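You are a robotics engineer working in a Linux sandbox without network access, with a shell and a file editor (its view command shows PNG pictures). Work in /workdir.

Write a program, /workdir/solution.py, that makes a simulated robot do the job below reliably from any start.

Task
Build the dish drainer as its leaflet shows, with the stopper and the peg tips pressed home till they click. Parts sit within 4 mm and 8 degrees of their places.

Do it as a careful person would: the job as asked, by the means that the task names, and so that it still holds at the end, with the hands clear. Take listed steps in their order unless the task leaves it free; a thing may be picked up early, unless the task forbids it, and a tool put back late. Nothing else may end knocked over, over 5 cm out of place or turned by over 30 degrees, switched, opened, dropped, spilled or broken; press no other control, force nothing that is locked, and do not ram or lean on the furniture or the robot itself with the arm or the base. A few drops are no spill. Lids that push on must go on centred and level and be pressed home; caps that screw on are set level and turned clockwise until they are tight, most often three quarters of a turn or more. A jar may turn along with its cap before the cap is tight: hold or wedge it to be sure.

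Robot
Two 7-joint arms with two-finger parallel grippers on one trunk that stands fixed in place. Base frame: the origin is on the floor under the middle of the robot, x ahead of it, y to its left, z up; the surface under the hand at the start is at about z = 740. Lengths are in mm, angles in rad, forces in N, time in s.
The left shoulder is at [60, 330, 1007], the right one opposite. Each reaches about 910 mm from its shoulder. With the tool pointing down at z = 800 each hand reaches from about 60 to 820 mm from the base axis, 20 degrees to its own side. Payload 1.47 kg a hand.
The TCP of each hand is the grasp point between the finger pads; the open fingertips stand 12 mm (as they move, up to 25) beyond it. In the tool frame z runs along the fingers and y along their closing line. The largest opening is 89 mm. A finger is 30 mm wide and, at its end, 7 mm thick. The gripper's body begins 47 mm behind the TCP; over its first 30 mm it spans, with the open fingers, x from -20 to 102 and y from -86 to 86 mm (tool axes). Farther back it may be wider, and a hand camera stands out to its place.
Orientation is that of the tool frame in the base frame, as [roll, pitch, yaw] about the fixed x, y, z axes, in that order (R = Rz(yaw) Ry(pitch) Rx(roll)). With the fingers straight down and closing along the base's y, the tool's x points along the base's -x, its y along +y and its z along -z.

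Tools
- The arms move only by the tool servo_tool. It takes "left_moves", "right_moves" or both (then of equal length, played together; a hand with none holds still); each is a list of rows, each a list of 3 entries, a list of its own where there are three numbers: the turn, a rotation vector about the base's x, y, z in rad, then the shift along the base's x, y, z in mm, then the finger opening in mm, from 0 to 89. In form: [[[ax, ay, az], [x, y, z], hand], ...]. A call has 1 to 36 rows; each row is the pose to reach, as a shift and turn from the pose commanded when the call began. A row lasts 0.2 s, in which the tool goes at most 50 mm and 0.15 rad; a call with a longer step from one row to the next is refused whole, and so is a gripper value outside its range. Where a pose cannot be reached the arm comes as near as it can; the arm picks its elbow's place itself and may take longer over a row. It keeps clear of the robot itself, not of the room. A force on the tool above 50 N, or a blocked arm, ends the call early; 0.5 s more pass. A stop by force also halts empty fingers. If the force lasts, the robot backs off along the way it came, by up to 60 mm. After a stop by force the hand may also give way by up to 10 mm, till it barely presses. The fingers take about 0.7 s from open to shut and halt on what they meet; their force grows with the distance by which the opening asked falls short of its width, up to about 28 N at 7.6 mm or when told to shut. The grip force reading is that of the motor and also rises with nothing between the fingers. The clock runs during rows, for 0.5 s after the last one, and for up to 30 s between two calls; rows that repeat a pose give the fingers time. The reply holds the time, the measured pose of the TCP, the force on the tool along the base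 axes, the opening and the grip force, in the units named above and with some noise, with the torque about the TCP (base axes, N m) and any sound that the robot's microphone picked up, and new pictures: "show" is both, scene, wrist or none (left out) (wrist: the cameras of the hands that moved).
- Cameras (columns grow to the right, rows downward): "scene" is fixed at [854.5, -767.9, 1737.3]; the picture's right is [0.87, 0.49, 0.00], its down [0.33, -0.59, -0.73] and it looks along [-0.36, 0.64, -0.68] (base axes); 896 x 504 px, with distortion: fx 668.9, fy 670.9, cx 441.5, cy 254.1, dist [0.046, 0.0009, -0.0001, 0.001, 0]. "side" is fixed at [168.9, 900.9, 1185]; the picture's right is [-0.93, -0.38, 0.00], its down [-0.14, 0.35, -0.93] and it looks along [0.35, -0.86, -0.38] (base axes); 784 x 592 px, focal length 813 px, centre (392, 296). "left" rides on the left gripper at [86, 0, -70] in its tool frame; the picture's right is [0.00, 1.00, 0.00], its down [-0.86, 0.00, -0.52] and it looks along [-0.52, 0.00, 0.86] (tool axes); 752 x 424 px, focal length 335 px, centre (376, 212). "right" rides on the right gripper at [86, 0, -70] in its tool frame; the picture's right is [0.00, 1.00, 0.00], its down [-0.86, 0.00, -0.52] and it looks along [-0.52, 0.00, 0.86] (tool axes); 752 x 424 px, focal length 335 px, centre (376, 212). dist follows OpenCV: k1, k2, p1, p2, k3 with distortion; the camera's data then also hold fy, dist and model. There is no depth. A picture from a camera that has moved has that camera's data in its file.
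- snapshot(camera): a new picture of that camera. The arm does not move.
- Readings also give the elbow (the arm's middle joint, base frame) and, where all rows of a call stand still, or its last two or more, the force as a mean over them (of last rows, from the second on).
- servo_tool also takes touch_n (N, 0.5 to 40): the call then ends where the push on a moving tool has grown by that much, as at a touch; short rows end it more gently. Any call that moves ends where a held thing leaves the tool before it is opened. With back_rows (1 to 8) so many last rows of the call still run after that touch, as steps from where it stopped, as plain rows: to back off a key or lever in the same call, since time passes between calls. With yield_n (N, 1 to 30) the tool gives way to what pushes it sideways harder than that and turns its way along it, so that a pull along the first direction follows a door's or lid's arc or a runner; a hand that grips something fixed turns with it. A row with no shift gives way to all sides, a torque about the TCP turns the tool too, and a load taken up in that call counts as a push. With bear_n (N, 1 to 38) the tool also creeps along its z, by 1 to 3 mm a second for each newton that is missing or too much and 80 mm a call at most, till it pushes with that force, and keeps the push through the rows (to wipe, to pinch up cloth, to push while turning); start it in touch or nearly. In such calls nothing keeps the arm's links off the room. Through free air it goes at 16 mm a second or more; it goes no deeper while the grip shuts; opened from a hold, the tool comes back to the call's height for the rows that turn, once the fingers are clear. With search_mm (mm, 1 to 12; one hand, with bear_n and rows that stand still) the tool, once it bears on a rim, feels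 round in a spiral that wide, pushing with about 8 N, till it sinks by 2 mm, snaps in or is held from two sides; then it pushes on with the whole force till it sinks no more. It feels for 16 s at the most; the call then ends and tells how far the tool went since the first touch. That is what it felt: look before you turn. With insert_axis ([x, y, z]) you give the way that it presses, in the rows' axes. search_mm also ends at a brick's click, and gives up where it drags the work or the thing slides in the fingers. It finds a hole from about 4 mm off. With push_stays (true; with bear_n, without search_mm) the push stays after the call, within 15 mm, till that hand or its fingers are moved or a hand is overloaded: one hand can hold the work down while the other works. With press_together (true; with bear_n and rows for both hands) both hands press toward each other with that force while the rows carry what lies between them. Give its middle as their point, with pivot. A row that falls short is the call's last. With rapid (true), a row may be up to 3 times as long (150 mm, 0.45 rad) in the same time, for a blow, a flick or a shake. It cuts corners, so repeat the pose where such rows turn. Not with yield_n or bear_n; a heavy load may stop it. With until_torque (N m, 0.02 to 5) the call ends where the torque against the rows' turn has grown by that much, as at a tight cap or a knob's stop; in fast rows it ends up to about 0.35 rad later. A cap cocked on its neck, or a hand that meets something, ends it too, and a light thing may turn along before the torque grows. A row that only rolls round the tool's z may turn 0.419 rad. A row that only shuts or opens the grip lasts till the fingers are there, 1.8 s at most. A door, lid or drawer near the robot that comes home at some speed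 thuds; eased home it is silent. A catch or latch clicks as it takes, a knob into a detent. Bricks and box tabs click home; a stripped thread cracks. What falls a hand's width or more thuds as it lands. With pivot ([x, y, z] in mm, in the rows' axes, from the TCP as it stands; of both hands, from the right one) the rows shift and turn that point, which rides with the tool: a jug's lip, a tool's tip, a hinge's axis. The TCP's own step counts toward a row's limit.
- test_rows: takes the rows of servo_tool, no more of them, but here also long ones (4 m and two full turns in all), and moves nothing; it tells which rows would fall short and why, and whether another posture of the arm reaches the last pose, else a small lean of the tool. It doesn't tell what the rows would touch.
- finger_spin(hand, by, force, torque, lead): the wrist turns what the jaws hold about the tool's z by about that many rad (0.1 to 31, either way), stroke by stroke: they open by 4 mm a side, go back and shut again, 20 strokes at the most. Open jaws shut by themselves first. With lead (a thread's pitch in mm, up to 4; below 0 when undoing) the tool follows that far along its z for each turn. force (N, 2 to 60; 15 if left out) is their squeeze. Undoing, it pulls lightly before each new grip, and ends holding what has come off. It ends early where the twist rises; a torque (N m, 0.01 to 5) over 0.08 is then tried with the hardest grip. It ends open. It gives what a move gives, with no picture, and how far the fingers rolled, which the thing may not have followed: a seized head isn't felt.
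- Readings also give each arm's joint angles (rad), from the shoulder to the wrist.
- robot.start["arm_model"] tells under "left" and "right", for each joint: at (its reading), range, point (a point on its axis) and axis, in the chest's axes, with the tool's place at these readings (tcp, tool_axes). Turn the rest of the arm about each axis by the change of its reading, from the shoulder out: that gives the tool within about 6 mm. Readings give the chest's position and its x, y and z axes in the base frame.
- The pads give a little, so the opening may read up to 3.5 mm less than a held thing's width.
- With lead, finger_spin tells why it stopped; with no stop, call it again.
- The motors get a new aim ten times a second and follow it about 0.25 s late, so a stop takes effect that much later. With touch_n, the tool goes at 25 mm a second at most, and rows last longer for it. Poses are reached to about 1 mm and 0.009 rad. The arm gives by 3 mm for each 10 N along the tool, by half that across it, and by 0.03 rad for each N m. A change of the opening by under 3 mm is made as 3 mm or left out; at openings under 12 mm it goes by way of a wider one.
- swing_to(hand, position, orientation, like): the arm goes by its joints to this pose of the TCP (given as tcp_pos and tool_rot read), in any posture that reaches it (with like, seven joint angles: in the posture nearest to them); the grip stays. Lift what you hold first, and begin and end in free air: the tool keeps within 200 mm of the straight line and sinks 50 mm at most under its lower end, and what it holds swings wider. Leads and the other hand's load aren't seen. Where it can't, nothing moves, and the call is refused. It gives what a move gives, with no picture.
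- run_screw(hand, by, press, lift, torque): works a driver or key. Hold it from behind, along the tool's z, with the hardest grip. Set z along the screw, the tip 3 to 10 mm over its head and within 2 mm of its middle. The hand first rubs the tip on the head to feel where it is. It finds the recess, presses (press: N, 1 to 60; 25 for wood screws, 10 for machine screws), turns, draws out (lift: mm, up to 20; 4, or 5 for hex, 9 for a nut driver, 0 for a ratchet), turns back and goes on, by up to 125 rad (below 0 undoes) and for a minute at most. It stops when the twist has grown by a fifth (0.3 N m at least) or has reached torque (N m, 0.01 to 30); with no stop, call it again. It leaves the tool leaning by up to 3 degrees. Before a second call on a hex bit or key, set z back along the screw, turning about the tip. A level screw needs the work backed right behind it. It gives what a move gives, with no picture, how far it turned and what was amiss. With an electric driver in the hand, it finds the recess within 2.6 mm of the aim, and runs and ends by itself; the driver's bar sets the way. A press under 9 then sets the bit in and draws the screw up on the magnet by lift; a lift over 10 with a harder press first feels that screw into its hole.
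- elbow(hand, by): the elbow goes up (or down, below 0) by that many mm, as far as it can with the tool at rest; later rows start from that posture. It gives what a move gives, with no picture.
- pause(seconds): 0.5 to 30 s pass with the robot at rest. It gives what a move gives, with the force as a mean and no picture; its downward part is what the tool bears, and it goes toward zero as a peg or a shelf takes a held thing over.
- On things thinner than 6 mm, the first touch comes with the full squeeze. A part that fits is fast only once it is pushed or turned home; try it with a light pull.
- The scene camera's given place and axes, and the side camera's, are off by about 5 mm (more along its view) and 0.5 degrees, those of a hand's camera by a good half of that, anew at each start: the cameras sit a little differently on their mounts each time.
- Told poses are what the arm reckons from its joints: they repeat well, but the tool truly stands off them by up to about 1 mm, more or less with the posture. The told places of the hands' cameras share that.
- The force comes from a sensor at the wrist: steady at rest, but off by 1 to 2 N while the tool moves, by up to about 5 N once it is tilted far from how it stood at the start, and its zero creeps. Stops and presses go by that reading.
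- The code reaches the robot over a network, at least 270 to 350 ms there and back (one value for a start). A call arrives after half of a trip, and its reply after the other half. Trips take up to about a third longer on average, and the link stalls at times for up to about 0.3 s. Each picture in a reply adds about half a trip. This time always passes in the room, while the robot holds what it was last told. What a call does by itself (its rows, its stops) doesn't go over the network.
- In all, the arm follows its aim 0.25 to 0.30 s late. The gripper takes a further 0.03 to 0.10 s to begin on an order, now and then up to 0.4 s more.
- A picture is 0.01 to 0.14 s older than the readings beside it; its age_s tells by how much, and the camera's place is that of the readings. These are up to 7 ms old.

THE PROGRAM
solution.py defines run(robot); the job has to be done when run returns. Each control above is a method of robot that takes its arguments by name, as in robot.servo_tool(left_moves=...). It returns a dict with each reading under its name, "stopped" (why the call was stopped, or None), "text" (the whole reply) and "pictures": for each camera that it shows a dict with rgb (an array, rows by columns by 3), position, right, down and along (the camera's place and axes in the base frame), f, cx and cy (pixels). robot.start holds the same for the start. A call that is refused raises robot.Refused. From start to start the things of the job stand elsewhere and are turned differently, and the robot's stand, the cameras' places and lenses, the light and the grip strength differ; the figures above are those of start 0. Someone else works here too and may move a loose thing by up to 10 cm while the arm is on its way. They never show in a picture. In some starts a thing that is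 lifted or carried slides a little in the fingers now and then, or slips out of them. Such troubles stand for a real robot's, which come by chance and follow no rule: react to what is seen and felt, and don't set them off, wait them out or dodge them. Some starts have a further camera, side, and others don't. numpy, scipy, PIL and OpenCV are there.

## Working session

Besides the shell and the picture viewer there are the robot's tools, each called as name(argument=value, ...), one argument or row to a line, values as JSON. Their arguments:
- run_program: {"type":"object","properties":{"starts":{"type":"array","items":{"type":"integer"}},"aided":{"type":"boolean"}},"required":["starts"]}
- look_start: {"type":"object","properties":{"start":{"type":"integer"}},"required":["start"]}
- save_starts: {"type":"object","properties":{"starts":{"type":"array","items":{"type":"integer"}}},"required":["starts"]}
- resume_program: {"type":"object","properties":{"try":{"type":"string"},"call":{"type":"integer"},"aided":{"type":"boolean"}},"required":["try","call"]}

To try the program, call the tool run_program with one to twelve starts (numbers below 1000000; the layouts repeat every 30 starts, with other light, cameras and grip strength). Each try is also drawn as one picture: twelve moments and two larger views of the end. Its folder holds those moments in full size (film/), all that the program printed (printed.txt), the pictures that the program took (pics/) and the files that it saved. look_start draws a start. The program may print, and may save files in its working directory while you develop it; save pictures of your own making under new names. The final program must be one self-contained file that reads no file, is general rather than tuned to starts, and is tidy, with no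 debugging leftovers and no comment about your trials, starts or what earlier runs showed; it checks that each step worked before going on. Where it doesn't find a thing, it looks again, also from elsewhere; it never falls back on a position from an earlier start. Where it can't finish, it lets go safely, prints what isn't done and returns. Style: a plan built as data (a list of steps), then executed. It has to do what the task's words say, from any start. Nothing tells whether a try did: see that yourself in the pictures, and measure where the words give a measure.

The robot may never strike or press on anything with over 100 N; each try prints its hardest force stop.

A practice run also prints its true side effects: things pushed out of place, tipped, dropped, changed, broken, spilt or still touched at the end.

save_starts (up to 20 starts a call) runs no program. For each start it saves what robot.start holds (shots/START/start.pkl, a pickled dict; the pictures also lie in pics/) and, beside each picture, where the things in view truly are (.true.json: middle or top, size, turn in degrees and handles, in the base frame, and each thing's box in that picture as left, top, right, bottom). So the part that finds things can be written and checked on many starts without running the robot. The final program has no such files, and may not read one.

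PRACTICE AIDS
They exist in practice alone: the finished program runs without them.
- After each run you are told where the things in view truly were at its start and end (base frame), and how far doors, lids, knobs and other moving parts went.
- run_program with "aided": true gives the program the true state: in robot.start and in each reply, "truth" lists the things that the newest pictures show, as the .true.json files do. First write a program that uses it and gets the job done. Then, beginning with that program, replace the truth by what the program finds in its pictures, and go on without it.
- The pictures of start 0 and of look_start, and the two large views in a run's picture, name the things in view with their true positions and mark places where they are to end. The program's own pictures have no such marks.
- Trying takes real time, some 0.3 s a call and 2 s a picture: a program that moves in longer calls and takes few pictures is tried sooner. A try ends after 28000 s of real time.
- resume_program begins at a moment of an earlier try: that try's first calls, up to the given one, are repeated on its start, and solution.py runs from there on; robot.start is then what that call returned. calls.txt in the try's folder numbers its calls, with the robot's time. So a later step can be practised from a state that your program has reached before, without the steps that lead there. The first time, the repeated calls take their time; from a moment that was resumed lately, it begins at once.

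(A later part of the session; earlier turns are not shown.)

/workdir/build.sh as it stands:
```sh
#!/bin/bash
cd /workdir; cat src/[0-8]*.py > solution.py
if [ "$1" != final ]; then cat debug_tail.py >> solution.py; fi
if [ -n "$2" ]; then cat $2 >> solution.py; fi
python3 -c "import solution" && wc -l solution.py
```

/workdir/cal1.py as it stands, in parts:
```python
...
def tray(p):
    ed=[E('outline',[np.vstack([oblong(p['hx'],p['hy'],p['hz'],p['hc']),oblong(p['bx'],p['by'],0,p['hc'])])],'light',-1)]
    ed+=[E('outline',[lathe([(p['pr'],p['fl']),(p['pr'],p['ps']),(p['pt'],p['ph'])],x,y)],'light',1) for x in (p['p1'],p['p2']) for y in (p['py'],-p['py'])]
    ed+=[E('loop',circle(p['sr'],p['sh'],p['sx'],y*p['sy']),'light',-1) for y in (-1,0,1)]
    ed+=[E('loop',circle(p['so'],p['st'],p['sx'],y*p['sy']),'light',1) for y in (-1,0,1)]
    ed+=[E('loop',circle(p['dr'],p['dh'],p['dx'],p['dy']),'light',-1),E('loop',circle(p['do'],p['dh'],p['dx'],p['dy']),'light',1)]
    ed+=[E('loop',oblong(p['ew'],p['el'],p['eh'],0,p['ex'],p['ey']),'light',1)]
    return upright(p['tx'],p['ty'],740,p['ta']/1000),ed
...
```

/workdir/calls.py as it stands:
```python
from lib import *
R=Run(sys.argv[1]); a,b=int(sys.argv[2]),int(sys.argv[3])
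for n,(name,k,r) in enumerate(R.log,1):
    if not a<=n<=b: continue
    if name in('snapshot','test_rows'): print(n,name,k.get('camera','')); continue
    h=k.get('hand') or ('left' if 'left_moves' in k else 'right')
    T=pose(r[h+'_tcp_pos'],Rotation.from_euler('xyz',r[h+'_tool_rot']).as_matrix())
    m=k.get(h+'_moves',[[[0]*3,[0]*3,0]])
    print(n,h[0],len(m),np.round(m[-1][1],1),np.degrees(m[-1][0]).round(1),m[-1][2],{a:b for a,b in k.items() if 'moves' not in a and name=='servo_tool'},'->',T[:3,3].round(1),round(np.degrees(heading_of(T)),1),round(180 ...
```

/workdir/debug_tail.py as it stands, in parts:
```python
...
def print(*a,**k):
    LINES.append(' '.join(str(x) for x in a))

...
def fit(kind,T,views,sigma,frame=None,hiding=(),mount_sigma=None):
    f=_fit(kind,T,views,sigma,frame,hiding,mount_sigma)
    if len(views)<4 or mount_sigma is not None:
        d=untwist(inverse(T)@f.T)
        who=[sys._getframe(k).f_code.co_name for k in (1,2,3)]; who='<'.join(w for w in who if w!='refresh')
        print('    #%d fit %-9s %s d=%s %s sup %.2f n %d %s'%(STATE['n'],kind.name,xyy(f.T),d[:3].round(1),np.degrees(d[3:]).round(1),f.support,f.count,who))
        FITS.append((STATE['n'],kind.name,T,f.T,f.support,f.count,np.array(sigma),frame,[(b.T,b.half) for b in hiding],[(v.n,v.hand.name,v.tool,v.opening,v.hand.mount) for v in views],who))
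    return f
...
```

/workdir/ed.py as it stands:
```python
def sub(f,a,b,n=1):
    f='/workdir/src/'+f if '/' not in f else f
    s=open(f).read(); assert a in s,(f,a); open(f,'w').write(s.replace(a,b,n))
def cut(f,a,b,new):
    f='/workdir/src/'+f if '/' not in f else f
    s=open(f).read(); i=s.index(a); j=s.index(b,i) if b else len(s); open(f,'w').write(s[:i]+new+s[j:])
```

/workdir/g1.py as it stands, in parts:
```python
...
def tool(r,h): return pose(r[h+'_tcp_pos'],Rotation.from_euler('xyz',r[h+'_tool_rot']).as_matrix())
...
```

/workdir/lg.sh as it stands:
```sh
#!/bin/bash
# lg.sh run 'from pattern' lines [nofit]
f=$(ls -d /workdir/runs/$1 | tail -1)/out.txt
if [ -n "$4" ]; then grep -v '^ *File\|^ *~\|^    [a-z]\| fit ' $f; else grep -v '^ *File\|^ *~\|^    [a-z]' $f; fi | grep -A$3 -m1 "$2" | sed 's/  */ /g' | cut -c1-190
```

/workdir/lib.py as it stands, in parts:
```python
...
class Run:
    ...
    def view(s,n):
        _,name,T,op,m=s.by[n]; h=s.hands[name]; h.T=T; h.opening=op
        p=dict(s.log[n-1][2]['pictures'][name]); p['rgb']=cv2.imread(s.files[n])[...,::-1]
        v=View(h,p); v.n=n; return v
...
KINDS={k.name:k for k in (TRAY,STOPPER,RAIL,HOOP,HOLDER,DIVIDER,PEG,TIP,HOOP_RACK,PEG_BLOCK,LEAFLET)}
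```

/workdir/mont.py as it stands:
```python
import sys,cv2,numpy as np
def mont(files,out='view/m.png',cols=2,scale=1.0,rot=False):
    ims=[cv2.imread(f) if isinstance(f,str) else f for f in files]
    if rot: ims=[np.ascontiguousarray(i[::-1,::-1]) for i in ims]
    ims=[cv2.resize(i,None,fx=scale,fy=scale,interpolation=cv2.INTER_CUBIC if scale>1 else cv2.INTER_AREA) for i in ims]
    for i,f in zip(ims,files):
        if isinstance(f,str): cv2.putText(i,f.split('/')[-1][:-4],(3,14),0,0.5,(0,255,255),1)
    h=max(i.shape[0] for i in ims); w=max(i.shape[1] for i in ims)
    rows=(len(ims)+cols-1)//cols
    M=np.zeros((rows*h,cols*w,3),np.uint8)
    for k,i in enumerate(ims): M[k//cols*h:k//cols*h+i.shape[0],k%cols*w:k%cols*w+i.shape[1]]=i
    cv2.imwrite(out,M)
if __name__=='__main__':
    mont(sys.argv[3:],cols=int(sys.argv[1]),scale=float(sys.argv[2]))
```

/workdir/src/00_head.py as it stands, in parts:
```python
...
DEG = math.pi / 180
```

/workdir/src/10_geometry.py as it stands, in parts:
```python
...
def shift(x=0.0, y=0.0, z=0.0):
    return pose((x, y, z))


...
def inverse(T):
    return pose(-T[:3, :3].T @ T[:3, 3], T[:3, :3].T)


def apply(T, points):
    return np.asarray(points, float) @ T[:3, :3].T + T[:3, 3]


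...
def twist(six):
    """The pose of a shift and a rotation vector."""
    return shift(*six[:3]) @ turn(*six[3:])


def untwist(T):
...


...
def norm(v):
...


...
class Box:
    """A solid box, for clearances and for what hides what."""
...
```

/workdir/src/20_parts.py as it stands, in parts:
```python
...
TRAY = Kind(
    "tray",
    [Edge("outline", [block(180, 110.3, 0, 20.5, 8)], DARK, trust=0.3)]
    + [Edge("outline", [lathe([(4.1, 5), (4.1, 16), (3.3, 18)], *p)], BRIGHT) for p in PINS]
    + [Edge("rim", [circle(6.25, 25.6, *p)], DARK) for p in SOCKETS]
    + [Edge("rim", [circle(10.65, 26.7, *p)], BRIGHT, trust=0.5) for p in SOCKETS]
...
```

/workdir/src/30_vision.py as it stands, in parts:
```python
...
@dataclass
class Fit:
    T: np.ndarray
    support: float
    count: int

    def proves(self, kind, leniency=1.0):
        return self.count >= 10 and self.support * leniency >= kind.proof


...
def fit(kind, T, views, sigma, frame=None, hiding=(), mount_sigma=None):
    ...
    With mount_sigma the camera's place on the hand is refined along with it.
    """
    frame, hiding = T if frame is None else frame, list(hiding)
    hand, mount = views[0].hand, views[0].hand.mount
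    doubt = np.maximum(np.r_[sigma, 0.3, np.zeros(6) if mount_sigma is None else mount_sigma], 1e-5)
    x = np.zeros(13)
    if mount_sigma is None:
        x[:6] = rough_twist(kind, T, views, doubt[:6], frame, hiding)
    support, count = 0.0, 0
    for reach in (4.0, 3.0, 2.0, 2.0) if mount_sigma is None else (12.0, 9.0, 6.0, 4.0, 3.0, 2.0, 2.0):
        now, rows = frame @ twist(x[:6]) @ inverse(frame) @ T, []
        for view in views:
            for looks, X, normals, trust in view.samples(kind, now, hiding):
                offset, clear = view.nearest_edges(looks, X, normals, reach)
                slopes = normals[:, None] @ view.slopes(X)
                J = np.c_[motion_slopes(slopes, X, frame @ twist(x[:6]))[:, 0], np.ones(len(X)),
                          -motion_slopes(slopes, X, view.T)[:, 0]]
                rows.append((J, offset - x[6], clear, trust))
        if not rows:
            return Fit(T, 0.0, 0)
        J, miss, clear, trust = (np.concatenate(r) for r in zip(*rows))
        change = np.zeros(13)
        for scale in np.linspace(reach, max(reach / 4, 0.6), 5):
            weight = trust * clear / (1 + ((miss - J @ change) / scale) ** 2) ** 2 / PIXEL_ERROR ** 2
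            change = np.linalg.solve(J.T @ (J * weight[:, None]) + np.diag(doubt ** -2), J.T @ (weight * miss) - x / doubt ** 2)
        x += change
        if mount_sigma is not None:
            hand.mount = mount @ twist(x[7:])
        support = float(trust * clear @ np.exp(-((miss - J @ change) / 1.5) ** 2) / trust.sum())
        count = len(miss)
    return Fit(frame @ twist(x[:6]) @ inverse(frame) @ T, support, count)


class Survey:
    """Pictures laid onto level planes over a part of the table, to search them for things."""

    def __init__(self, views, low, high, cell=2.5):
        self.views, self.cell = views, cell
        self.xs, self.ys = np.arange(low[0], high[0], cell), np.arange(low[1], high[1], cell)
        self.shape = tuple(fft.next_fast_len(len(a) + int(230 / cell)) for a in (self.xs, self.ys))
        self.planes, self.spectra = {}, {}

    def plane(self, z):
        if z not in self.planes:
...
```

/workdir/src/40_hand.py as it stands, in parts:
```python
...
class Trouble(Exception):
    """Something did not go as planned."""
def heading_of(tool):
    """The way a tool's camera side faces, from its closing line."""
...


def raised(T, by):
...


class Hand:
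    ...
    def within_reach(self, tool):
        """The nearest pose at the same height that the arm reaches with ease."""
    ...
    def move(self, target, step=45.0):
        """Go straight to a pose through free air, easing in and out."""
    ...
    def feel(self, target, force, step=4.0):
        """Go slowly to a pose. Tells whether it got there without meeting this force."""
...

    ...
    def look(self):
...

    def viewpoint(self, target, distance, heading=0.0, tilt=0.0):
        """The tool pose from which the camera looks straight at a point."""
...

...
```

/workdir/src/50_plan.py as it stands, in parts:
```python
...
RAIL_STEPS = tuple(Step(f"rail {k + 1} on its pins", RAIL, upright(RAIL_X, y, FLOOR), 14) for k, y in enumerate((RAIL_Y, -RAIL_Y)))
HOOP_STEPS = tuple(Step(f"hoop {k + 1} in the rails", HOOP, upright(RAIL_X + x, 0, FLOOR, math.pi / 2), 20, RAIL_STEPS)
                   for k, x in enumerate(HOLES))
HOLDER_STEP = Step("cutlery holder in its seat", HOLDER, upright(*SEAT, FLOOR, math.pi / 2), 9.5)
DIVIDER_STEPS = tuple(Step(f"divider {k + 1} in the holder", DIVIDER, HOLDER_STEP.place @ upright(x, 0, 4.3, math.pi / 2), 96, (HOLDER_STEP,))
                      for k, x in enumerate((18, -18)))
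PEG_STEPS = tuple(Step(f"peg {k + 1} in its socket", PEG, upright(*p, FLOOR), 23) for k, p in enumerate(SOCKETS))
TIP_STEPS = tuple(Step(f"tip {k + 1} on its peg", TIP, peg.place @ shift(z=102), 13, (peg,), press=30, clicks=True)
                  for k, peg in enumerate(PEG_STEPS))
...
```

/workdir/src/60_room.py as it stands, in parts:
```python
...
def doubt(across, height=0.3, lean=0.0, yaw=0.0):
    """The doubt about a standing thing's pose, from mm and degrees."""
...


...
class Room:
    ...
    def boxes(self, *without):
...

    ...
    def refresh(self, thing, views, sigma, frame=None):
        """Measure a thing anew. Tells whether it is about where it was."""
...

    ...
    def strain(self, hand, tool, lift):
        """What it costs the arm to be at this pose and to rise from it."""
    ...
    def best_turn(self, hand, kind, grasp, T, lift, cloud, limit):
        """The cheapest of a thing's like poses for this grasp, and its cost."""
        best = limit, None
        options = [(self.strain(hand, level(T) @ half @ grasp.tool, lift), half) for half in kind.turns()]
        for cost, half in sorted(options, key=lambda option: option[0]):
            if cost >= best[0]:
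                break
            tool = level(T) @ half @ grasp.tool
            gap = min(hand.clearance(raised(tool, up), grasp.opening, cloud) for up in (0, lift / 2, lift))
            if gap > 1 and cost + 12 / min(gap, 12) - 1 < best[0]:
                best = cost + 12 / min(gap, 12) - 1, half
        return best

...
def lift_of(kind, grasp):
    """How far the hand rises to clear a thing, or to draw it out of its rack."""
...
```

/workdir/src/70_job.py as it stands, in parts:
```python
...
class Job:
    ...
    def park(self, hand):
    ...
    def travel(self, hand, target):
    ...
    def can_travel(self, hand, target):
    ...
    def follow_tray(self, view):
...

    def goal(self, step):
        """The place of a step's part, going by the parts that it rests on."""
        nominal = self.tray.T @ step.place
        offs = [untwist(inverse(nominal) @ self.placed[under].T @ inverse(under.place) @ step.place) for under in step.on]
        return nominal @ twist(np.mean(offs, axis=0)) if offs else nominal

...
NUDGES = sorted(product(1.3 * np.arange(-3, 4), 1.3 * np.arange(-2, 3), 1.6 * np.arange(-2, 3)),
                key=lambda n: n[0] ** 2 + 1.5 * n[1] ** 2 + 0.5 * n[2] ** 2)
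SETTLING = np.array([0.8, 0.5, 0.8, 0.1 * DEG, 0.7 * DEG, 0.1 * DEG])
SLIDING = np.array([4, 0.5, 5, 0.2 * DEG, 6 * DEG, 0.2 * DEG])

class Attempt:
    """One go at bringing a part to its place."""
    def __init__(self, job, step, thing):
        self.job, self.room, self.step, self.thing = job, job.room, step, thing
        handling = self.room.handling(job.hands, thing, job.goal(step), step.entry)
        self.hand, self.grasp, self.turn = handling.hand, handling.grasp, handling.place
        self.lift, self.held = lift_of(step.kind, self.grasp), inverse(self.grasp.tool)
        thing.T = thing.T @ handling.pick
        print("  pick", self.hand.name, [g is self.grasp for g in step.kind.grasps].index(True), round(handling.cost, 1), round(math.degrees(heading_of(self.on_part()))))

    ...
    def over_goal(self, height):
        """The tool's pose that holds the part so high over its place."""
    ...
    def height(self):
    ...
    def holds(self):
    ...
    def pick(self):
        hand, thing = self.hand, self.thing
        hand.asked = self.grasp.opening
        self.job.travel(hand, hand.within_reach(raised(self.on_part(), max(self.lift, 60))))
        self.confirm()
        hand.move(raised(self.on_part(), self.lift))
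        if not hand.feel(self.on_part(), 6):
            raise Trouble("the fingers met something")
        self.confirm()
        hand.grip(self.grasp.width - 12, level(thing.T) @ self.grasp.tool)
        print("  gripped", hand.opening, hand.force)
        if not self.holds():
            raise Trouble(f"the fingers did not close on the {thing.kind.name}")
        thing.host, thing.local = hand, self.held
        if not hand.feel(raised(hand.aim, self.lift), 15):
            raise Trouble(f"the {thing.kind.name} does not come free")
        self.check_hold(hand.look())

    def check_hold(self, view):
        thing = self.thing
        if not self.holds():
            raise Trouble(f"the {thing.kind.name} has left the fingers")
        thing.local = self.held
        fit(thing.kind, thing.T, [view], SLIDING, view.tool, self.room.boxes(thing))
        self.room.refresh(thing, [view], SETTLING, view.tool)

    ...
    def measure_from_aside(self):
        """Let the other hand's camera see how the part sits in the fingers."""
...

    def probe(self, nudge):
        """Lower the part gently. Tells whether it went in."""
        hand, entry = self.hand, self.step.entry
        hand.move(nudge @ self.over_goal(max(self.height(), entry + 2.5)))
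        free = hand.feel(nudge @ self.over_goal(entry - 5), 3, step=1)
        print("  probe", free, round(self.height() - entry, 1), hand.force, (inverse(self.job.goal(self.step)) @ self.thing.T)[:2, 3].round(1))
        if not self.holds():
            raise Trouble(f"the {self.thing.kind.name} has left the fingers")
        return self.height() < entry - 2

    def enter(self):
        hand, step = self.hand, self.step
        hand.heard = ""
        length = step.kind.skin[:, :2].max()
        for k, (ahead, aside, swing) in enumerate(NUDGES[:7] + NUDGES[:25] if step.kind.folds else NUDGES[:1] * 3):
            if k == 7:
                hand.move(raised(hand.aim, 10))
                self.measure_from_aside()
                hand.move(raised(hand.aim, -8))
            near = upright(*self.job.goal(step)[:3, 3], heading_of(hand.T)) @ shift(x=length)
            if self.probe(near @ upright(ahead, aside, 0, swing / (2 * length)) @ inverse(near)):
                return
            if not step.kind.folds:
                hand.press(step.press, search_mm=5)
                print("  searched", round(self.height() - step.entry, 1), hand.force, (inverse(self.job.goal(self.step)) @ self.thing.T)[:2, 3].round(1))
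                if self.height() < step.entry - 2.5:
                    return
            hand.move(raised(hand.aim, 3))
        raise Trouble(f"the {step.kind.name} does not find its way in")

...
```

```bash
cd /workdir; grep -n -B12 -A12 "TROUBLE" runs/015_start12/out.txt | sed 's/  */ /g' | cut -c1-170 | tail -52; echo; grep -B8 -A3 "TROUBLE" runs/015_start9/out.txt | sed 's/  */ /g' | cut -c1-170 | head -30; grep -h "aside" runs/015_start*/out.txt | sed 's/  */ /g' | cut -c1-150
```

```text
47- #116 fit rail [652.5 132.3 763.7 -90. 0.2] d=[-0.6 -0.4 0. ] [-0. 0.2 0.1] sup 0.89 n 272 check_hold<measure<line_up
48- #116 fit rail [652.5 132.2 763.8 -90. 0.2] d=[-0.5 -0.4 0.1] [-0. 0.2 0.1] sup 0.88 n 273 check_hold<measure
49- #116 fit tray [601.8 64.1 741.1 -90. 0.1] d=[ 0.8 -0.7 0.1] [-0. 0. -0.] sup 0.87 n 54 follow_tray<measure<line_up
50- probe True -5.0 [ 0.2 0. -0.4] [ 0.2 -0. ]
51- touch at 0.2 [-0.4 -0.6 -0.2] [ 0.3 -0.3]
52- #120 fit rail [652. 132. 746.1 -89.9 0.2] d=[ 0.1 -0.1 0.1] [-0. 0.1 0. ] sup 0.89 n 272 seat<carry_out
53- seen at 0.3
54- #123 fit rail [652.1 131.9 746.4 -89.9 0. ] d=[0.1 0.1 0.3] [-0.1 -0.2 0.1] sup 0.96 n 311 let_go<carry_out
55- rests [ 0.5 -0.3 0.6] [-0.1 -0. 0.1]
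56-rail 2 on its pins
57- pick left 0 3.6 -91
58- #127 fit rail [440.1 261.5 740.9 -90.8 0. ] d=[ 0.1 -0.3 0.4] [-0. 0. 0.] sup 0.92 n 302 confirm<pick
59: TROUBLE the fingers met something
60- #142 fit rail [458.1 355.9 740.1 90.6 0. ] d=[-0.5 -0.5 0.1] [-0. -0. -0.8] sup 0.96 n 367 sightings<locate<search
61- #142 fit rail [457.8 385. 740.1 90.6 0. ] d=[ 1.1 -0.2 0.1] [-0. -0. -0.8] sup 0.66 n 369 sightings<locate<search
62- #142 fit rail [458.4 327. 740. 90.6 0. ] d=[ 0.5 -0.8 0. ] [-0. -0. -0.8] sup 0.67 n 379 sightings<locate<search
63- #142 fit rail [457.6 414.2 740. 90.6 0. ] d=[0.2 0.1 0. ] [-0. -0. -0.8] sup 0.53 n 371 sightings<locate<search
64- #142 fit rail [458.7 297.9 740. 90.6 0. ] d=[-1. 1.5 -0. ] [-0. -0. -0.8] sup 0.56 n 387 sightings<locate<search
65- #142 fit rail [459. 268.9 740. 90.5 0. ] d=[-2.5 1.2 -0. ] [-0. -0. -0.8] sup 0.46 n 396 sightings<locate<search
66- pick left 0 3.8 91
67- #146 fit rail [458.5 355.8 740.7 90.4 0. ] d=[-0.2 -0.4 0.6] [ 0. 0. -0.1] sup 0.97 n 303 confirm<pick
68- #149 fit rail [458.8 355.3 740.8 90.5 0. ] d=[-0.4 -0.3 0.1] [-0. 0. 0.] sup 0.93 n 291 confirm<pick
69- gripped 20.0 [ 0.6 -0.5 0. ]
70- #152 fit rail [459.9 355.1 775.2 90.7 0.2] d=[-0.1 -0.5 0.4] [-0. 0. -0.1] sup 0.91 n 270 check_hold<pick<carry_out
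71- #152 fit rail [460. 355.1 775.1 90.7 0.2] d=[-0.1 -0.5 0.4] [-0. 0. -0.1] sup 0.90 n 269 check_hold<pick
--
98- #188 fit hoop [596. 204.2 770.3 0.2 2.3] d=[-6.4 0.1 0.6] [0.2 2. 0.1] sup 0.67 n 111 check_hold<measure<line_up
99- #188 fit hoop [602.7 203.9 769.5 0.1 0.1] d=[ 0.2 -0.2 -0.2] [ 0.1 -0.1 0. ] sup 0.71 n 121 check_hold<measure
100- #188 fit tray [602. 63.8 740.9 -89.7 0.1] d=[ 0.2 -0.3 0. ] [-0. -0. 0.1] sup 0.81 n 240 follow_tray<measure<line_up
101- #188 fit rail [652.9 131.6 745.9 -89.8 0.5] d=[-0.1 0.5 0. ] [-0.2 -0.1 -0.1] sup 0.96 n 332 measure<line_up
102- #188 fit rail [552. 130.9 745.2 -89.7 0.4] d=[-0.2 0.2 -0.2] [-0.1 -0.1 -0. ] sup 0.97 n 190 measure<line_up
103- probe True -4.7 [ 0.4 0.1 -0.1] [-0.1 -0. ]
104- touch at 0.6 [0.2 0.6 0.4] [-0.1 0.4]
105- #192 fit hoop [602.9 204.2 745.4 0.1 0.1] d=[ 0.9 0. -0.6] [ 0. -0.5 -0. ] sup 0.70 n 97 seat<carry_out
106- seen at -0.1
107- #195 fit hoop [602.8 204.7 746. 0. 3.5] d=[-0.2 0.4 0.6] [ 3.3 -0.3 -0.1] sup 0.81 n 133 let_go<carry_out
108- rests [1.6 0.9 0.2] [ 3.5 -0.1 -0.3]
109-hoop 2 in the rails
110: TROUBLE no grasp of the hoop is in reach and clear
111-hoop 3 in the rails
112- pick left 0 1.3 87
113- #199 fit hoop rack [634.6 373.4 740.8 177. 0. ] d=[-0.8 -0.1 0.2] [-0. 0. -0.2] sup 0.65 n 500 confirm<pick
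114- #199 fit hoop [581. 376.2 744.8 87. 2. ] d=[-0. -0.3 0. ] [ 2. -0. -0.] sup 0.80 n 130 confirm<pick
115- #202 fit hoop rack [634.4 373.2 740.7 177. 0. ] d=[ 0.2 0.2 -0.1] [-0. -0. -0.] sup 0.68 n 537 confirm<pick
116- #202 fit hoop [581.1 375.9 744.7 87.5 2.1] d=[-0. -0.3 -0. ] [ 0.2 -0. 0.5] sup 0.79 n 224 confirm<pick
117- gripped 5.9 [ 0.4 0.1 -0.1]
118- #205 fit hoop [581.4 376.1 785.2 87.6 1.4] d=[-0.1 0.3 -1.7] [ 0.2 -1.3 -0.1] sup 0.70 n 116 check_hold<pick<carry_out
119- #205 fit hoop [581.7 376.3 786.8 87.7 0.2] d=[ 0.1 0. -0.2] [ 0.1 -0.1 -0. ] sup 0.68 n 119 check_hold<pick
120- #210 fit hoop [592. 145.6 793.4 0.4 5.3] d=[-10.5 0. 2.3] [0.1 4.7 0. ] sup 0.58 n 103 check_hold<measure<line_up
121- #210 fit hoop [602.4 145.6 790.8 0.4 0.5] d=[-0. 0. -0.2] [ 0.1 -0. 0. ] sup 0.68 n 119 check_hold<measure
122- #210 fit tray [602. 64.3 740.9 -89.7 0.1] d=[-0.5 0.1 -0. ] [ 0. 0. -0.1] sup 0.80 n 444 follow_tray<measure<line_up

rail 1 on its pins
 pick left 0 2.5 -85
 #106 fit rail [265.3 8.8 739.7 -85.4 0. ] d=[ 0.6 0.1 -0.4] [-0. -0. -0.1] sup 0.89 n 289 confirm<pick
 #109 fit rail [265.8 9.1 739.6 -85.4 0. ] d=[-0.3 0.6 -0.1] [-0. 0. 0.] sup 0.80 n 272 confirm<pick
 gripped 20.0 [ 0.2 -0.8 -0.3]
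 #112 fit rail [266.1 9.9 773. -85.4 0.3] d=[-0.5 0.5 -0.4] [ 0. 0.3 -0.1] sup 0.80 n 244 check_hold<pick<carry_out
 #112 fit rail [266.1 9.8 773.1 -85.4 0.2] d=[-0.4 0.4 -0.3] [ 0. 0.3 -0.1] sup 0.80 n 244 check_hold<pick
 #114 STOP: stopped in row 2 (left hand): the held thing left the tool; the commanded pose is now the measured one
 TROUBLE the left hand was stopped on its way
 #128 fit rail [298. 17.7 739.9 98.4 0. ] d=[ 1. 0.6 -0.1] [-0. 0. -1.] sup 0.96 n 442 sightings<locate<search
 #128 fit rail [293.8 46.4 740. 98.5 0. ] d=[-0.4 0. -0. ] [-0. 0. -1.] sup 0.70 n 442 sightings<locate<search
 #128 fit rail [302.3 -10.9 740. 98.5 0. ] d=[-0. 1.5 -0. ] [-0. 0. -1.] sup 0.68 n 443 sightings<locate<search
--
 probe False 3.3 [0.5 0. 0.1] [ 1.7 -1.1]
 probe False 3.0 [ 0.8 -0.4 -0.1] [1. 1.]
 probe False 3.1 [ 0.6 0. -0.9] [-0.8 1.2]
 probe False 3.2 [ 0.3 0. -0.5] [ 0. -0.8]
 probe False 2.7 [ 0.5 -0.4 0. ] [-1. -0.3]
 probe False 3.0 [ 0.1 -0.5 -0.5] [-2.1 -2.8]
 probe False 3.1 [ 0. -0.2 0. ] [-0.8 1.8]
 probe False 2.7 [ 0.6 -0.2 -0.1] [-1.9 0.8]
 TROUBLE the hoop does not find its way in
Traceback (most recent call last):
 File "solution.py", line 1172, in carry_out
 attempt.enter()
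```

```bash
cd /workdir; ./lg.sh 015_start9 'hoop 4 in' 62 | cut -c1-160 | grep -v "fit rail\|fit tray\|hoop rack"; grep TEST runs/015_start*/out.txt | cut -c1-190 | head -12
```

```text
hoop 4 in the rails
 pick left 0 1.9 -86
 #266 fit hoop [544.1 310.5 743. -86.2 1.8] d=[-0. 0.5 0. ] [-1.8 -0.1 -0.2] sup 0.82 n 152 confirm<pick
 #269 fit hoop [543.8 310.5 743.4 -86.2 2. ] d=[-0. -0.2 0. ] [-0.2 -0. 0. ] sup 0.71 n 229 confirm<pick
 gripped 5.9 [ 0.9 -0.1 -0.4]
 #272 fit hoop [543.3 327.6 795.4 -86.3 8.2] d=[-16.5 0.3 9.4] [ 0. 8.2 -0. ] sup 0.47 n 101 check_hold<pick<carry_out
 #272 fit hoop [544.4 310. 785.6 -86.3 0.4] d=[ 1.1 0.2 -0.4] [-0. -0.4 -0.1] sup 0.58 n 146 check_hold<pick
 #277 fit hoop [486.9 67.3 804.8 0.3 8.6] d=[-14.4 0.4 14.7] [-0. 8. 0.1] sup 0.61 n 98 check_hold<measure<line_up
 #277 fit hoop [501.9 67. 789.7 0.3 0.5] d=[ 0.9 0.1 -0.2] [-0.1 -0.3 -0. ] sup 0.72 n 138 check_hold<measure
 #279 fit hoop [495.8 67.4 776.7 0.4 3.4] d=[-5.2 0.2 8. ] [-0. 2.9 0.1] sup 0.62 n 98 check_hold<measure<line_up
 #279 fit hoop [502.1 67.3 768.3 0.3 0.4] d=[ 1.2 0.1 -0.3] [-0.1 -0.4 0. ] sup 0.72 n 134 check_hold<measure
 probe True -5.3 [ 0.3 0.4 -0.7] [0.2 0.2]
 touch at -0.5 [ 0.3 -0.2 0.4] [ 0.1 -1.1]
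 #283 fit hoop [502.3 66.7 745.4 0.4 0.4] d=[0.2 0.2 1.3] [ 0. -0. 0.1] sup 0.74 n 118 seat<carry_out
 seen at 0.7
 #286 fit hoop [502.2 67.2 745.4 -0. 1.6] d=[ 0.1 -0.3 0.1] [ 1.9 0.2 -0.5] sup 0.86 n 168 let_go<carry_out
 rests [ 0.8 -0.5 0.6] [ 1.6 0.3 -0.1]
hoop 5 in the rails
 pick left 0 4.5 -86
 #290 fit hoop [580.1 312.7 743.2 -86. 2.1] d=[-0. 0.6 0.1] [-2.1 -0.1 -0.1] sup 0.81 n 152 confirm<pick
 #293 fit hoop [579.4 312.8 743.3 -86.1 2.6] d=[-0.1 -0.6 -0. ] [-0.4 -0. -0. ] sup 0.72 n 229 confirm<pick
 gripped 5.9 [ 1.9 -0.4 0.1]
 #296 fit hoop [579.4 324.8 795.7 -86.2 6.5] d=[-11.6 0.5 10. ] [-0.1 6.3 0. ] sup 0.53 n 110 check_hold<pick<carry_out
 #296 fit hoop [579.9 312.4 785.3 -86.3 0.1] d=[ 0.9 0.1 -0.4] [-0. -0.4 -0.1] sup 0.59 n 146 check_hold<pick
 #301 fit hoop [506.1 39. 790. 0.5 1.8] d=[ 5.9 0.1 -0.5] [-0.1 -2.3 0.1] sup 0.76 n 158 check_hold<measure<line_up
 #301 fit hoop [499.9 39.2 790.8 0.5 0.7] d=[-0.2 0.3 0.2] [-0. 0.1 0.1] sup 0.71 n 144 check_hold<measure
 #303 fit hoop [509.2 38.3 769.5 0.5 3.9] d=[ 6.6 0.2 -0.3] [-0.1 -4. 0.1] sup 0.75 n 127 check_hold<measure<line_up
 #303 fit hoop [501.6 38.4 770.4 0.5 0.6] d=[-1. 0.3 0.6] [-0. 0.4 0.1] sup 0.68 n 141 check_hold<measure
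 probe False 5.7 [ 1. -0.3 0.2] [-0. -0.2]
 probe False 5.7 [ 0.4 -0.3 -0.2] [-0. 1.2]
 probe False 4.9 [ 0. -0.5 -0.6] [-0.3 -1.4]
 probe False 5.1 [ 0.3 -0.3 0.9] [-1.9 0.2]
 probe False 5.5 [ 0.2 -0.5 0. ] [ 1.6 -0.2]
 probe False 4.9 [ 0.1 -0.6 0.5] [-0.6 -1.4]
 probe False 4.9 [ 0.3 -0.8 0. ] [-0.2 0.8]
 #326 TEST right hand would fall short: row 7 (row 7: the arm would meet the other arm; short by 32.0 mm and 0.0 rad; no clear posture reaches the last pose fro
 #327 TEST right hand would fall short: row 8 (row 8: the arm would meet the other arm; short by 46.0 mm and 0.0 rad; no clear posture reaches the last pose fro
 #328 TEST right hand would fall short: row 9 (row 9: the arm would meet the other arm; short by 65.0 mm and 0.0 rad; no clear posture reaches the last pose fro
 #329 TEST right hand would fall short: row 9 (row 9: the arm would meet the other arm; short by 35.0 mm and 0.0 rad; no clear posture reaches the last pose fro
 #330 TEST right hand would fall short: row 7 (row 7: the arm would meet the other arm; short by 49.0 mm and 0.0 rad; no clear posture reaches the last pose fro
 #331 TEST right hand would fall short: row 8 (row 8: the arm would meet the other arm; short by 55.0 mm and 0.0 rad; no clear posture reaches the last pose fro
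 probe False 4.9 [ 0.1 -0.6 0.4] [ 0. -0.3]
 probe False 4.7 [ 0.1 -0.1 0.9] [-0.8 1. ]
 probe False 4.5 [ 0.5 -0.1 -0.2] [ 0.6 -1.1]
 probe False 4.1 [ 0.6 -0.2 -0.2] [-1.7 0.3]
 probe False 4.5 [ 0. -0.6 0.5] [ 1.2 -0. ]
 probe False 4.0 [ 0.2 -0.1 -0.1] [-0.5 -1.4]
runs/015_start12/out.txt:      #373 TEST left hand would fall short: row 8 (row 8: the arm would meet the other arm; short by 55.0 mm and 0.0 rad; no clear posture reaches the last pose from
runs/015_start12/out.txt:      #374 TEST left hand would fall short: row 7 (row 7: the arm would meet the other arm; short by 101.0 mm and 0.0 rad; no clear posture reaches the last pose fro
runs/015_start12/out.txt:      #503 TEST left hand would fall short: row 6 (row 6: the arm would meet the other arm; short by 51.0 mm and 0.0 rad; no clear posture reaches the last pose from
runs/015_start12/out.txt:      #504 TEST left hand would fall short: row 7 (row 7: the arm would meet the other arm; short by 45.0 mm and 0.0 rad; no clear posture reaches the last pose from
runs/015_start9/out.txt:      #226 TEST right hand would fall short: row 8 (row 8: the arm would meet the other arm; short by 38.0 mm and 0.0 rad; no clear posture reaches the last pose from
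runs/015_start9/out.txt:      #227 TEST right hand would fall short: row 8 (row 8: the arm would meet the other arm; short by 45.0 mm and 0.0 rad; no clear posture reaches the last pose from
runs/015_start9/out.txt:      #228 TEST right hand would fall short: row 8 (row 8: the arm would meet the other arm; short by 66.0 mm and 0.0 rad; no clear posture reaches the last pose from
runs/015_start9/out.txt:      #229 TEST right hand would fall short: row 7 (row 7: the arm would meet the other arm; short by 49.0 mm and 0.0 rad; no clear posture reaches the last pose from
runs/015_start9/out.txt:      #230 TEST right hand would fall short: row 7 (row 7: the arm would meet the other arm; short by 48.0 mm and 0.0 rad; no clear posture reaches the last pose from
runs/015_start9/out.txt:      #326 TEST right hand would fall short: row 7 (row 7: the arm would meet the other arm; short by 32.0 mm and 0.0 rad; no clear posture reaches the last pose from
runs/015_start9/out.txt:      #327 TEST right hand would fall short: row 8 (row 8: the arm would meet the other arm; short by 46.0 mm and 0.0 rad; no clear posture reaches the last pose from
runs/015_start9/out.txt:      #328 TEST right hand would fall short: row 9 (row 9: the arm would meet the other arm; short by 65.0 mm and 0.0 rad; no clear posture reaches the last pose from
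```

View /workdir/runs/015_start9/film.png

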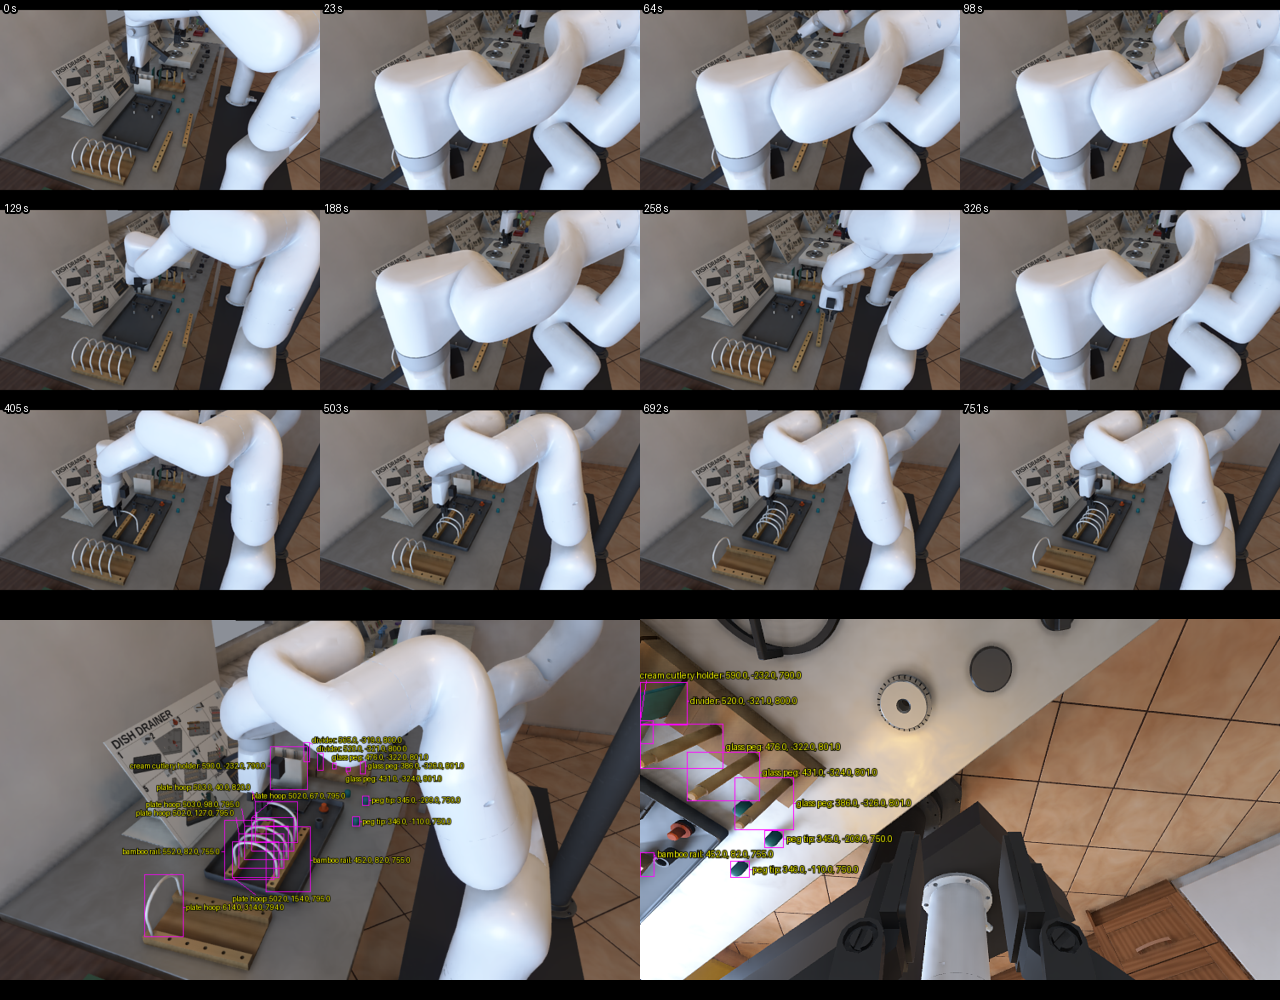

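```bash
cd /workdir; cat > t6.py <<'EOF'
from lib import *
R=Run(sys.argv[1]); ns=[int(a) for a in sys.argv[2].split(',')]
ims=[]
for n in ns:
    v=R.view(n); im=np.clip(v.rgb[...,::-1],0,255).astype(np.uint8)[60:424,296:456]
    im=cv2.resize(im,None,fx=2,fy=2,interpolation=cv2.INTER_CUBIC); cv2.putText(im,str(n),(3,16),0,0.6,(0,255,255),1); ims.append(im)
mont(ims,cols=len(ims))
EOF
python3 t6.py 015_start9 277,296,301,303; python3 calls.py 015_start9 295 308
```

```text
295 l 11 [ 0.   0.  42.2] [0. 0. 0.] 0.0 {'touch_n': 15} -> [581.9 276.9 879.1] -86.2 0.3 op 5.9 F [0.8, -0.4, -1.0] M [0.03, 0.1, -0.01]  
296 snapshot left
297 test_rows 
298 l 4 [ 0.  0. 88.] [-0.  0.  0.] 0.0 {} -> [581.6 276.9 967.4] -86.2 0.3 op 5.9 F [0.3, -0.4, -0.8] M [0.05, 0.03, 0.0]  
299 l 18 [ -44.  -238.2   -0. ] [ 0.1  0.4 86.4] 0.0 {} -> [537.7  38.9 966.8] -0.0 0.6 op 5.9 F [0.8, -0.5, -0.5] M [0.06, 0.1, 0.0]  
300 l 4 [  0.   -0.  -83.6] [-0. -0.  0.] 0.0 {} -> [537.1  39.  883.9] 0.4 0.6 op 5.9 F [0.6, -0.1, -0.7] M [0.0, 0.05, 0.01]  
301 snapshot left
302 l 6 [  0.8  -0.2 -21.6] [-0.1 -0.5 -0.2] 0.0 {'touch_n': 3} -> [538.8  38.7 863.4] 0.4 0.2 op 5.9 F [0.3, -0.6, 0.6] M [0.07, 0.1, 0.01]  stopped in row 6 (
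303 snapshot left
304 l 2 [-0.1 -0.1  0.2] [ 0.  -0.4 -0.2] 0.0 {} -> [538.6  38.3 864. ] -0.1 0.3 op 5.9 F [0.5, -0.6, 0.9] M [0.01, 0.12, 0.02]  
305 l 11 [  0.    0.1 -10.9] [-0.   0.   0.1] 0.0 {'touch_n': 3} -> [538.9  38.1 863.5] -0.1 0.2 op 5.9 F [1.0, -0.3, 0.2] M [-0.01, 0.17, 0.02]  stopped in row 5 (
306 l 2 [0. 0. 3.] [0. 0. 0.] 0.0 {} -> [538.8  38.6 866.7] -0.1 0.5 op 5.9 F [0.6, -0.3, -0.5] M [0.03, 0.06, 0.0]  
307 l 2 [-0.2  0.6  0. ] [-0.1 -0.  -0.6] 0.0 {} -> [538.1  39.5 866.7] -0.6 0.5 op 5.9 F [0.3, -0.5, -0.8] M [0.05, 0.02, 0.0]  
308 l 14 [  0.1  -0.1 -13.7] [-0.   0.1 -0. ] 0.0 {'touch_n': 3} -> [538.5  39.1 863.6] -0.6 0.4 op 5.9 F [0.4, -0.3, -0.2] M [0.02, 0.1, 0.0]  stopped in row 5 (
```

View /workdir/view/m.png

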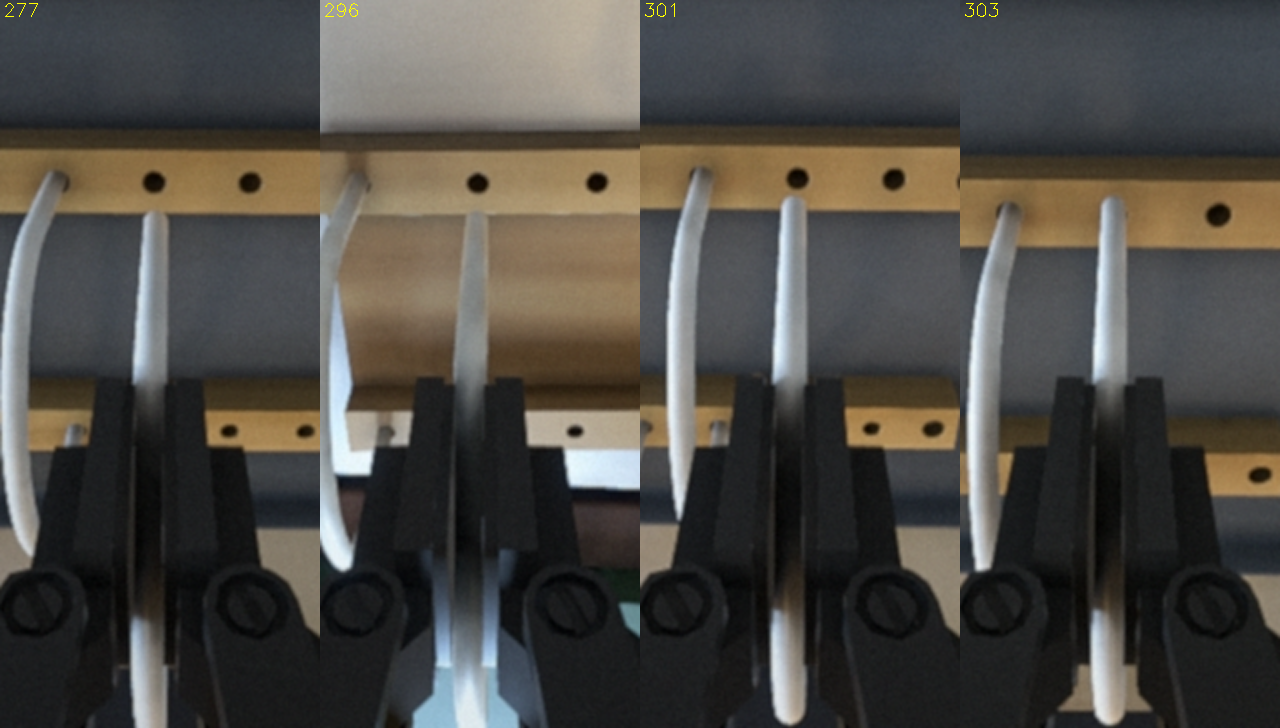

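```bash
cd /workdir; cat > /tmp/e.py <<'EOF'
from ed import *
sub('30_vision.py','''class Fit:
    T: np.ndarray
    support: float
    count: int
''','''class Fit:
    """support is the share of the model's edges that the pictures bear out, ends that of the edges that run across them."""
    T: np.ndarray
    support: float = 0.0
    ends: float = 0.0
    count: int = 0
''')
sub('30_vision.py','''    support, count = 0.0, 0
''','')
sub('30_vision.py','rows.append((J, offset - x[6], clear, trust))','rows.append((J, offset - x[6], clear, trust, normals[:, 1] ** 4))')
sub('30_vision.py','return Fit(T, 0.0, 0)','return Fit(T)')
sub('30_vision.py','J, miss, clear, trust = (','J, miss, clear, trust, across = (')
cut('30_vision.py','        support = float(trust * clear','\n\nclass Survey','''    borne = trust * clear * np.exp(-((miss - J @ change) / 1.5) ** 2)
    return Fit(frame @ twist(x[:6]) @ inverse(frame) @ T, borne.sum() / trust.sum(), borne @ across / (trust @ across + 1e-9), len(miss))
''')
EOF
python3 /tmp/e.py; sed -i 's/sup %.2f n %d %s/sup %.2f e %.2f n %d %s/; s/f.support,f.count,who))/f.support,f.ends,f.count,who))/' debug_tail.py
cat > t7.py <<'EOF'
from lib import *
import collections
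out=collections.defaultdict(list)
for d in sys.argv[1:]:
    R=Run(d)
    for f in R.fits:
        n,name,T,T1,sup,cnt,sigma,frame,hid,vs=f[:10]
        if len(sigma)==6 and abs(sigma[0]-0.8)<1e-9 and abs(sigma[2]-.8)<1e-9:
            v=R.view(n); r=fit(KINDS[name],T,[v],sigma,frame,[Box(a,b) for a,b in hid])
            e=untwist(inverse(frame)@r.T@inverse(T)@frame)
            out[name].append('%s%.2f/%.1f'%('*' if frame[2,3]>0 and np.hypot(*(T[:2,3]-R.things[0][1][:2,3]))<175 and abs(T[0,3]-R.things[0][1][0,3])<90 else '',r.ends,norm((e/SETTLING)[[0,2,4]])))
    for k,v in out.items(): print(d,k,' '.join(v))
    out.clear()
EOF
python3 t7.py 015_start9 015_start12 012_start8
```

```text
015_start9 stopper 0.90/0.1 *0.73/1.3 *0.91/1.3
015_start9 rail 0.89/0.7 0.89/0.7 *0.94/0.5 *0.95/0.5 0.86/0.5 *0.95/0.1 *0.96/0.1
015_start9 hoop 0.89/0.5 *0.96/0.5 *0.94/0.7 0.91/0.1 *0.95/0.3 *0.94/0.2 0.90/0.6 *0.95/0.4 *0.93/0.5 0.88/0.8 *0.96/0.6 *0.92/0.9 0.87/0.7 *0.37/0.3 *0.42/0.8
015_start12 stopper 0.88/0.3 *0.62/0.2 *0.86/1.1
015_start12 rail 0.90/0.7 *0.91/0.6 *0.89/0.6 0.91/0.6 *0.90/0.8 *0.91/0.9
015_start12 hoop 0.96/0.3 *0.95/0.3 *0.94/0.2 0.95/0.3 *0.91/0.2 *0.92/0.2 0.98/0.4 *0.95/0.3 *0.94/0.4 0.93/0.2 *0.92/0.2 *0.89/0.2 0.98/0.3 *0.93/0.2 *0.93/0.2
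015_start12 holder 0.89/0.7 *0.90/0.7 *0.86/1.4
015_start12 divider 0.91/1.5 *0.93/1.1 *0.85/1.2 0.93/0.4 *0.91/0.3 *0.93/0.3
015_start12 peg 0.68/0.4 *0.93/0.4 *0.94/0.3 0.70/0.5 *0.89/0.5 *0.90/0.5 0.76/0.6 *0.68/1.3 *0.94/0.4
015_start12 tip 0.71/0.2 *0.74/0.2 *0.90/0.3 0.68/0.7 *0.73/0.9 *0.95/0.9 0.72/0.9 *0.58/0.9 *0.86/0.9
012_start8 stopper 0.68/0.2 *0.76/0.2 *0.92/0.6
012_start8 rail 0.91/0.8 *0.86/0.8 *0.87/0.8 0.85/0.4 *0.93/0.7 *0.93/0.7
012_start8 hoop 0.98/0.5 *0.94/0.4 *0.94/0.6 0.98/0.8 *0.94/0.7 *0.96/0.9 0.98/0.6 *0.92/0.4 *0.94/0.6 0.56/2.0 *0.06/0.7 *0.63/0.9 0.98/0.9 *0.91/0.8 *0.94/0.9 0.97/1.3 *0.92/1.1 *0.42/0.4
012_start8 holder 0.92/0.9 *0.90/0.9 *0.90/0.9
012_start8 divider 0.95/0.4 *0.90/0.3 *0.93/0.4 0.93/0.4 *0.97/0.5 *0.98/0.5
012_start8 peg 0.83/0.3 *0.92/0.4 *0.90/0.3 0.79/0.4 *0.91/0.7 *0.92/0.7 0.77/0.6 *0.88/0.4 *0.83/0.3
012_start8 tip 0.61/0.2 *0.81/0.5 *0.91/0.5 0.72/0.6 *0.82/0.7 *0.49/1.3
```

```bash
cd /workdir; cat > /tmp/e.py <<'EOF'
from ed import *
cut('70_job.py','    def check_hold(self, view):','    def probe(self','''    def check_hold(self):
        if not self.holds():
            raise Trouble(f"the {self.thing.kind.name} has left the fingers")

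    def measure(self):
        """Look at the part and its place. Tells whether it still sits in the fingers as it did."""
        thing, view = self.thing, self.hand.look()
        self.check_hold()
        self.job.follow_tray(view)
        for under in self.step.on:
            self.room.refresh(self.job.placed[under], [view], doubt(0.3, 0.3, 0.3, 0.2))
        seen = fit(thing.kind, view.tool @ self.held, [view], SETTLING, view.tool, self.room.boxes(thing))
        thing.T = seen.T
        return seen.ends >= self.least_ends and norm(untwist(thing.local @ inverse(self.held)) / SETTLING) < 2.2

    def measure_afresh(self):
        """Find how a part that has slid sits now, with the help of the other hand's camera."""
        hand, thing = self.hand, self.thing
        hand.move(hand.within_reach(raised(hand.aim, max(0, self.step.entry + 45 - self.height()))))
        aside = self.job.view_from_aside(hand, apply(thing.T, (0, 0, 0.3 * thing.kind.height)))
        own = hand.look()
        self.check_hold()
        self.room.refresh(thing, [own] + aside, SLIDING if aside else SLIDING * (0.3, 1, 0.6, 1, 1, 1), own.tool)
        print("  afresh", len(aside), (untwist(thing.local @ self.grasp.tool) * (1, 1, 1, 57.3, 57.3, 57.3)).round(1))
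        self.held = thing.local
        self.least_ends = min(0.6, 0.75 * fit(thing.kind, thing.T, [own], SETTLING, own.tool, self.room.boxes(thing)).ends)

    def line_up(self):
        kind, entry = self.step.kind, self.step.entry
        back = 15 if kind.height < 30 and not kind.folds else 0
        for _ in range(4):
            heading = heading_of(self.over_goal(0))
            self.job.travel(self.hand, shift(-back * math.cos(heading), -back * math.sin(heading)) @ self.over_goal(entry + 25))
            if self.measure():
                self.hand.feel(self.over_goal(entry + 4), 3)
                if self.measure():
                    return
            self.measure_afresh()
        raise Trouble(f"the {kind.name} does not keep still in the fingers")

''')
sub('70_job.py','''        self.check_hold(hand.look())
''','''        self.check_hold()
''')
sub('70_job.py','''        if not self.holds():
            raise Trouble(f"the {self.thing.kind.name} has left the fingers")
        return self.height()''','''        self.check_hold()
        return self.height()''')
sub('70_job.py','''        self.lift, self.held = lift_of(step.kind, self.grasp), inverse(self.grasp.tool)''','''        self.lift, self.held, self.least_ends = lift_of(step.kind, self.grasp), inverse(self.grasp.tool), 0.6''')
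sub('70_job.py','''NUDGES[:7] + NUDGES[:25] if step.kind.folds else NUDGES[:1] * 3):
            if k == 7:
                hand.move(raised(hand.aim, 10))
                self.measure_from_aside()
                hand.move(raised(hand.aim, -8))
''','''NUDGES[:5] + NUDGES[:25] if step.kind.folds else NUDGES[:1] * 3):
            if k == (5 if step.kind.folds else 1):
                self.measure_afresh()
                self.line_up()
''')
sub('70_job.py','''    def goal(self, step):''','''    def view_from_aside(self, hand, point):
        """A list with a picture of a point at a hand, taken along its closing line by the other hand; empty if none can be had."""
        other = hand.other
        tools = {(distance / 100 + abs(abs(a) - 90) / 45): other.viewpoint(point, distance, heading_of(hand.T) + a * DEG, -20 * DEG)
                 for distance in (320, 391, 462) for a in (-120, -75, -50, 51, 76, 121)}
        costs = {key + self.room.strain(other, tool, 0): tool for key, tool in tools.items()}
        for cost in sorted(cost for cost in costs if cost < math.inf):
            if self.can_travel(other, costs[cost]):
                self.travel(other, costs[cost])
                view = other.look()
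                seen = fit(TRAY, self.tray.T, [view], doubt(1.5, 0.5, yaw=0.3), hiding=self.room.boxes(self.tray))
                if seen.proves(TRAY):
                    view.tool = self.tray.T @ inverse(seen.T) @ view.tool
                self.park(other)
                return [view]
        return []

    def goal(self, step):''')
sub('70_job.py','SLIDING = np.array([4, 0.5, 5,','SLIDING = np.array([3, 0.5, 5,')
sub('60_room.py','''            if gap > 1 and cost + 12 / min(gap, 12) - 1 < best[0]:
                best = cost + 12 / min(gap, 12) - 1, half''','''            cost += 12 / min(gap, 12) - 1 if gap > 1 else 12 - gap
            if gap > -2.5 and cost < best[0]:
                best = cost, half''')
EOF
python3 /tmp/e.py; cat > exp3.py <<'EOF'
# grasp off on purpose, as if the part had slid
_op=Attempt.on_part
_pk=Attempt.pick
def _pick(self):
    g=self.grasp
    if self.step in (HOOP_STEPS[1], HOOP_STEPS[3], DIVIDER_STEPS[1], TIP_STEPS[1], PEG_STEPS[1], RAIL_STEPS[1], HOLDER_STEP):
        import copy
        self.grasp=copy.copy(g); self.grasp.tool=g.tool@twist(np.array([1,0,-3,0,(5 if self.step is not HOOP_STEPS[3] else -4)*DEG,0])); print('  INJECT')
    try: _pk(self)
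    finally: self.grasp=g
Attempt.pick=_pick
EOF
./build.sh dbg exp3.py
```

```text
1452 solution.py
```

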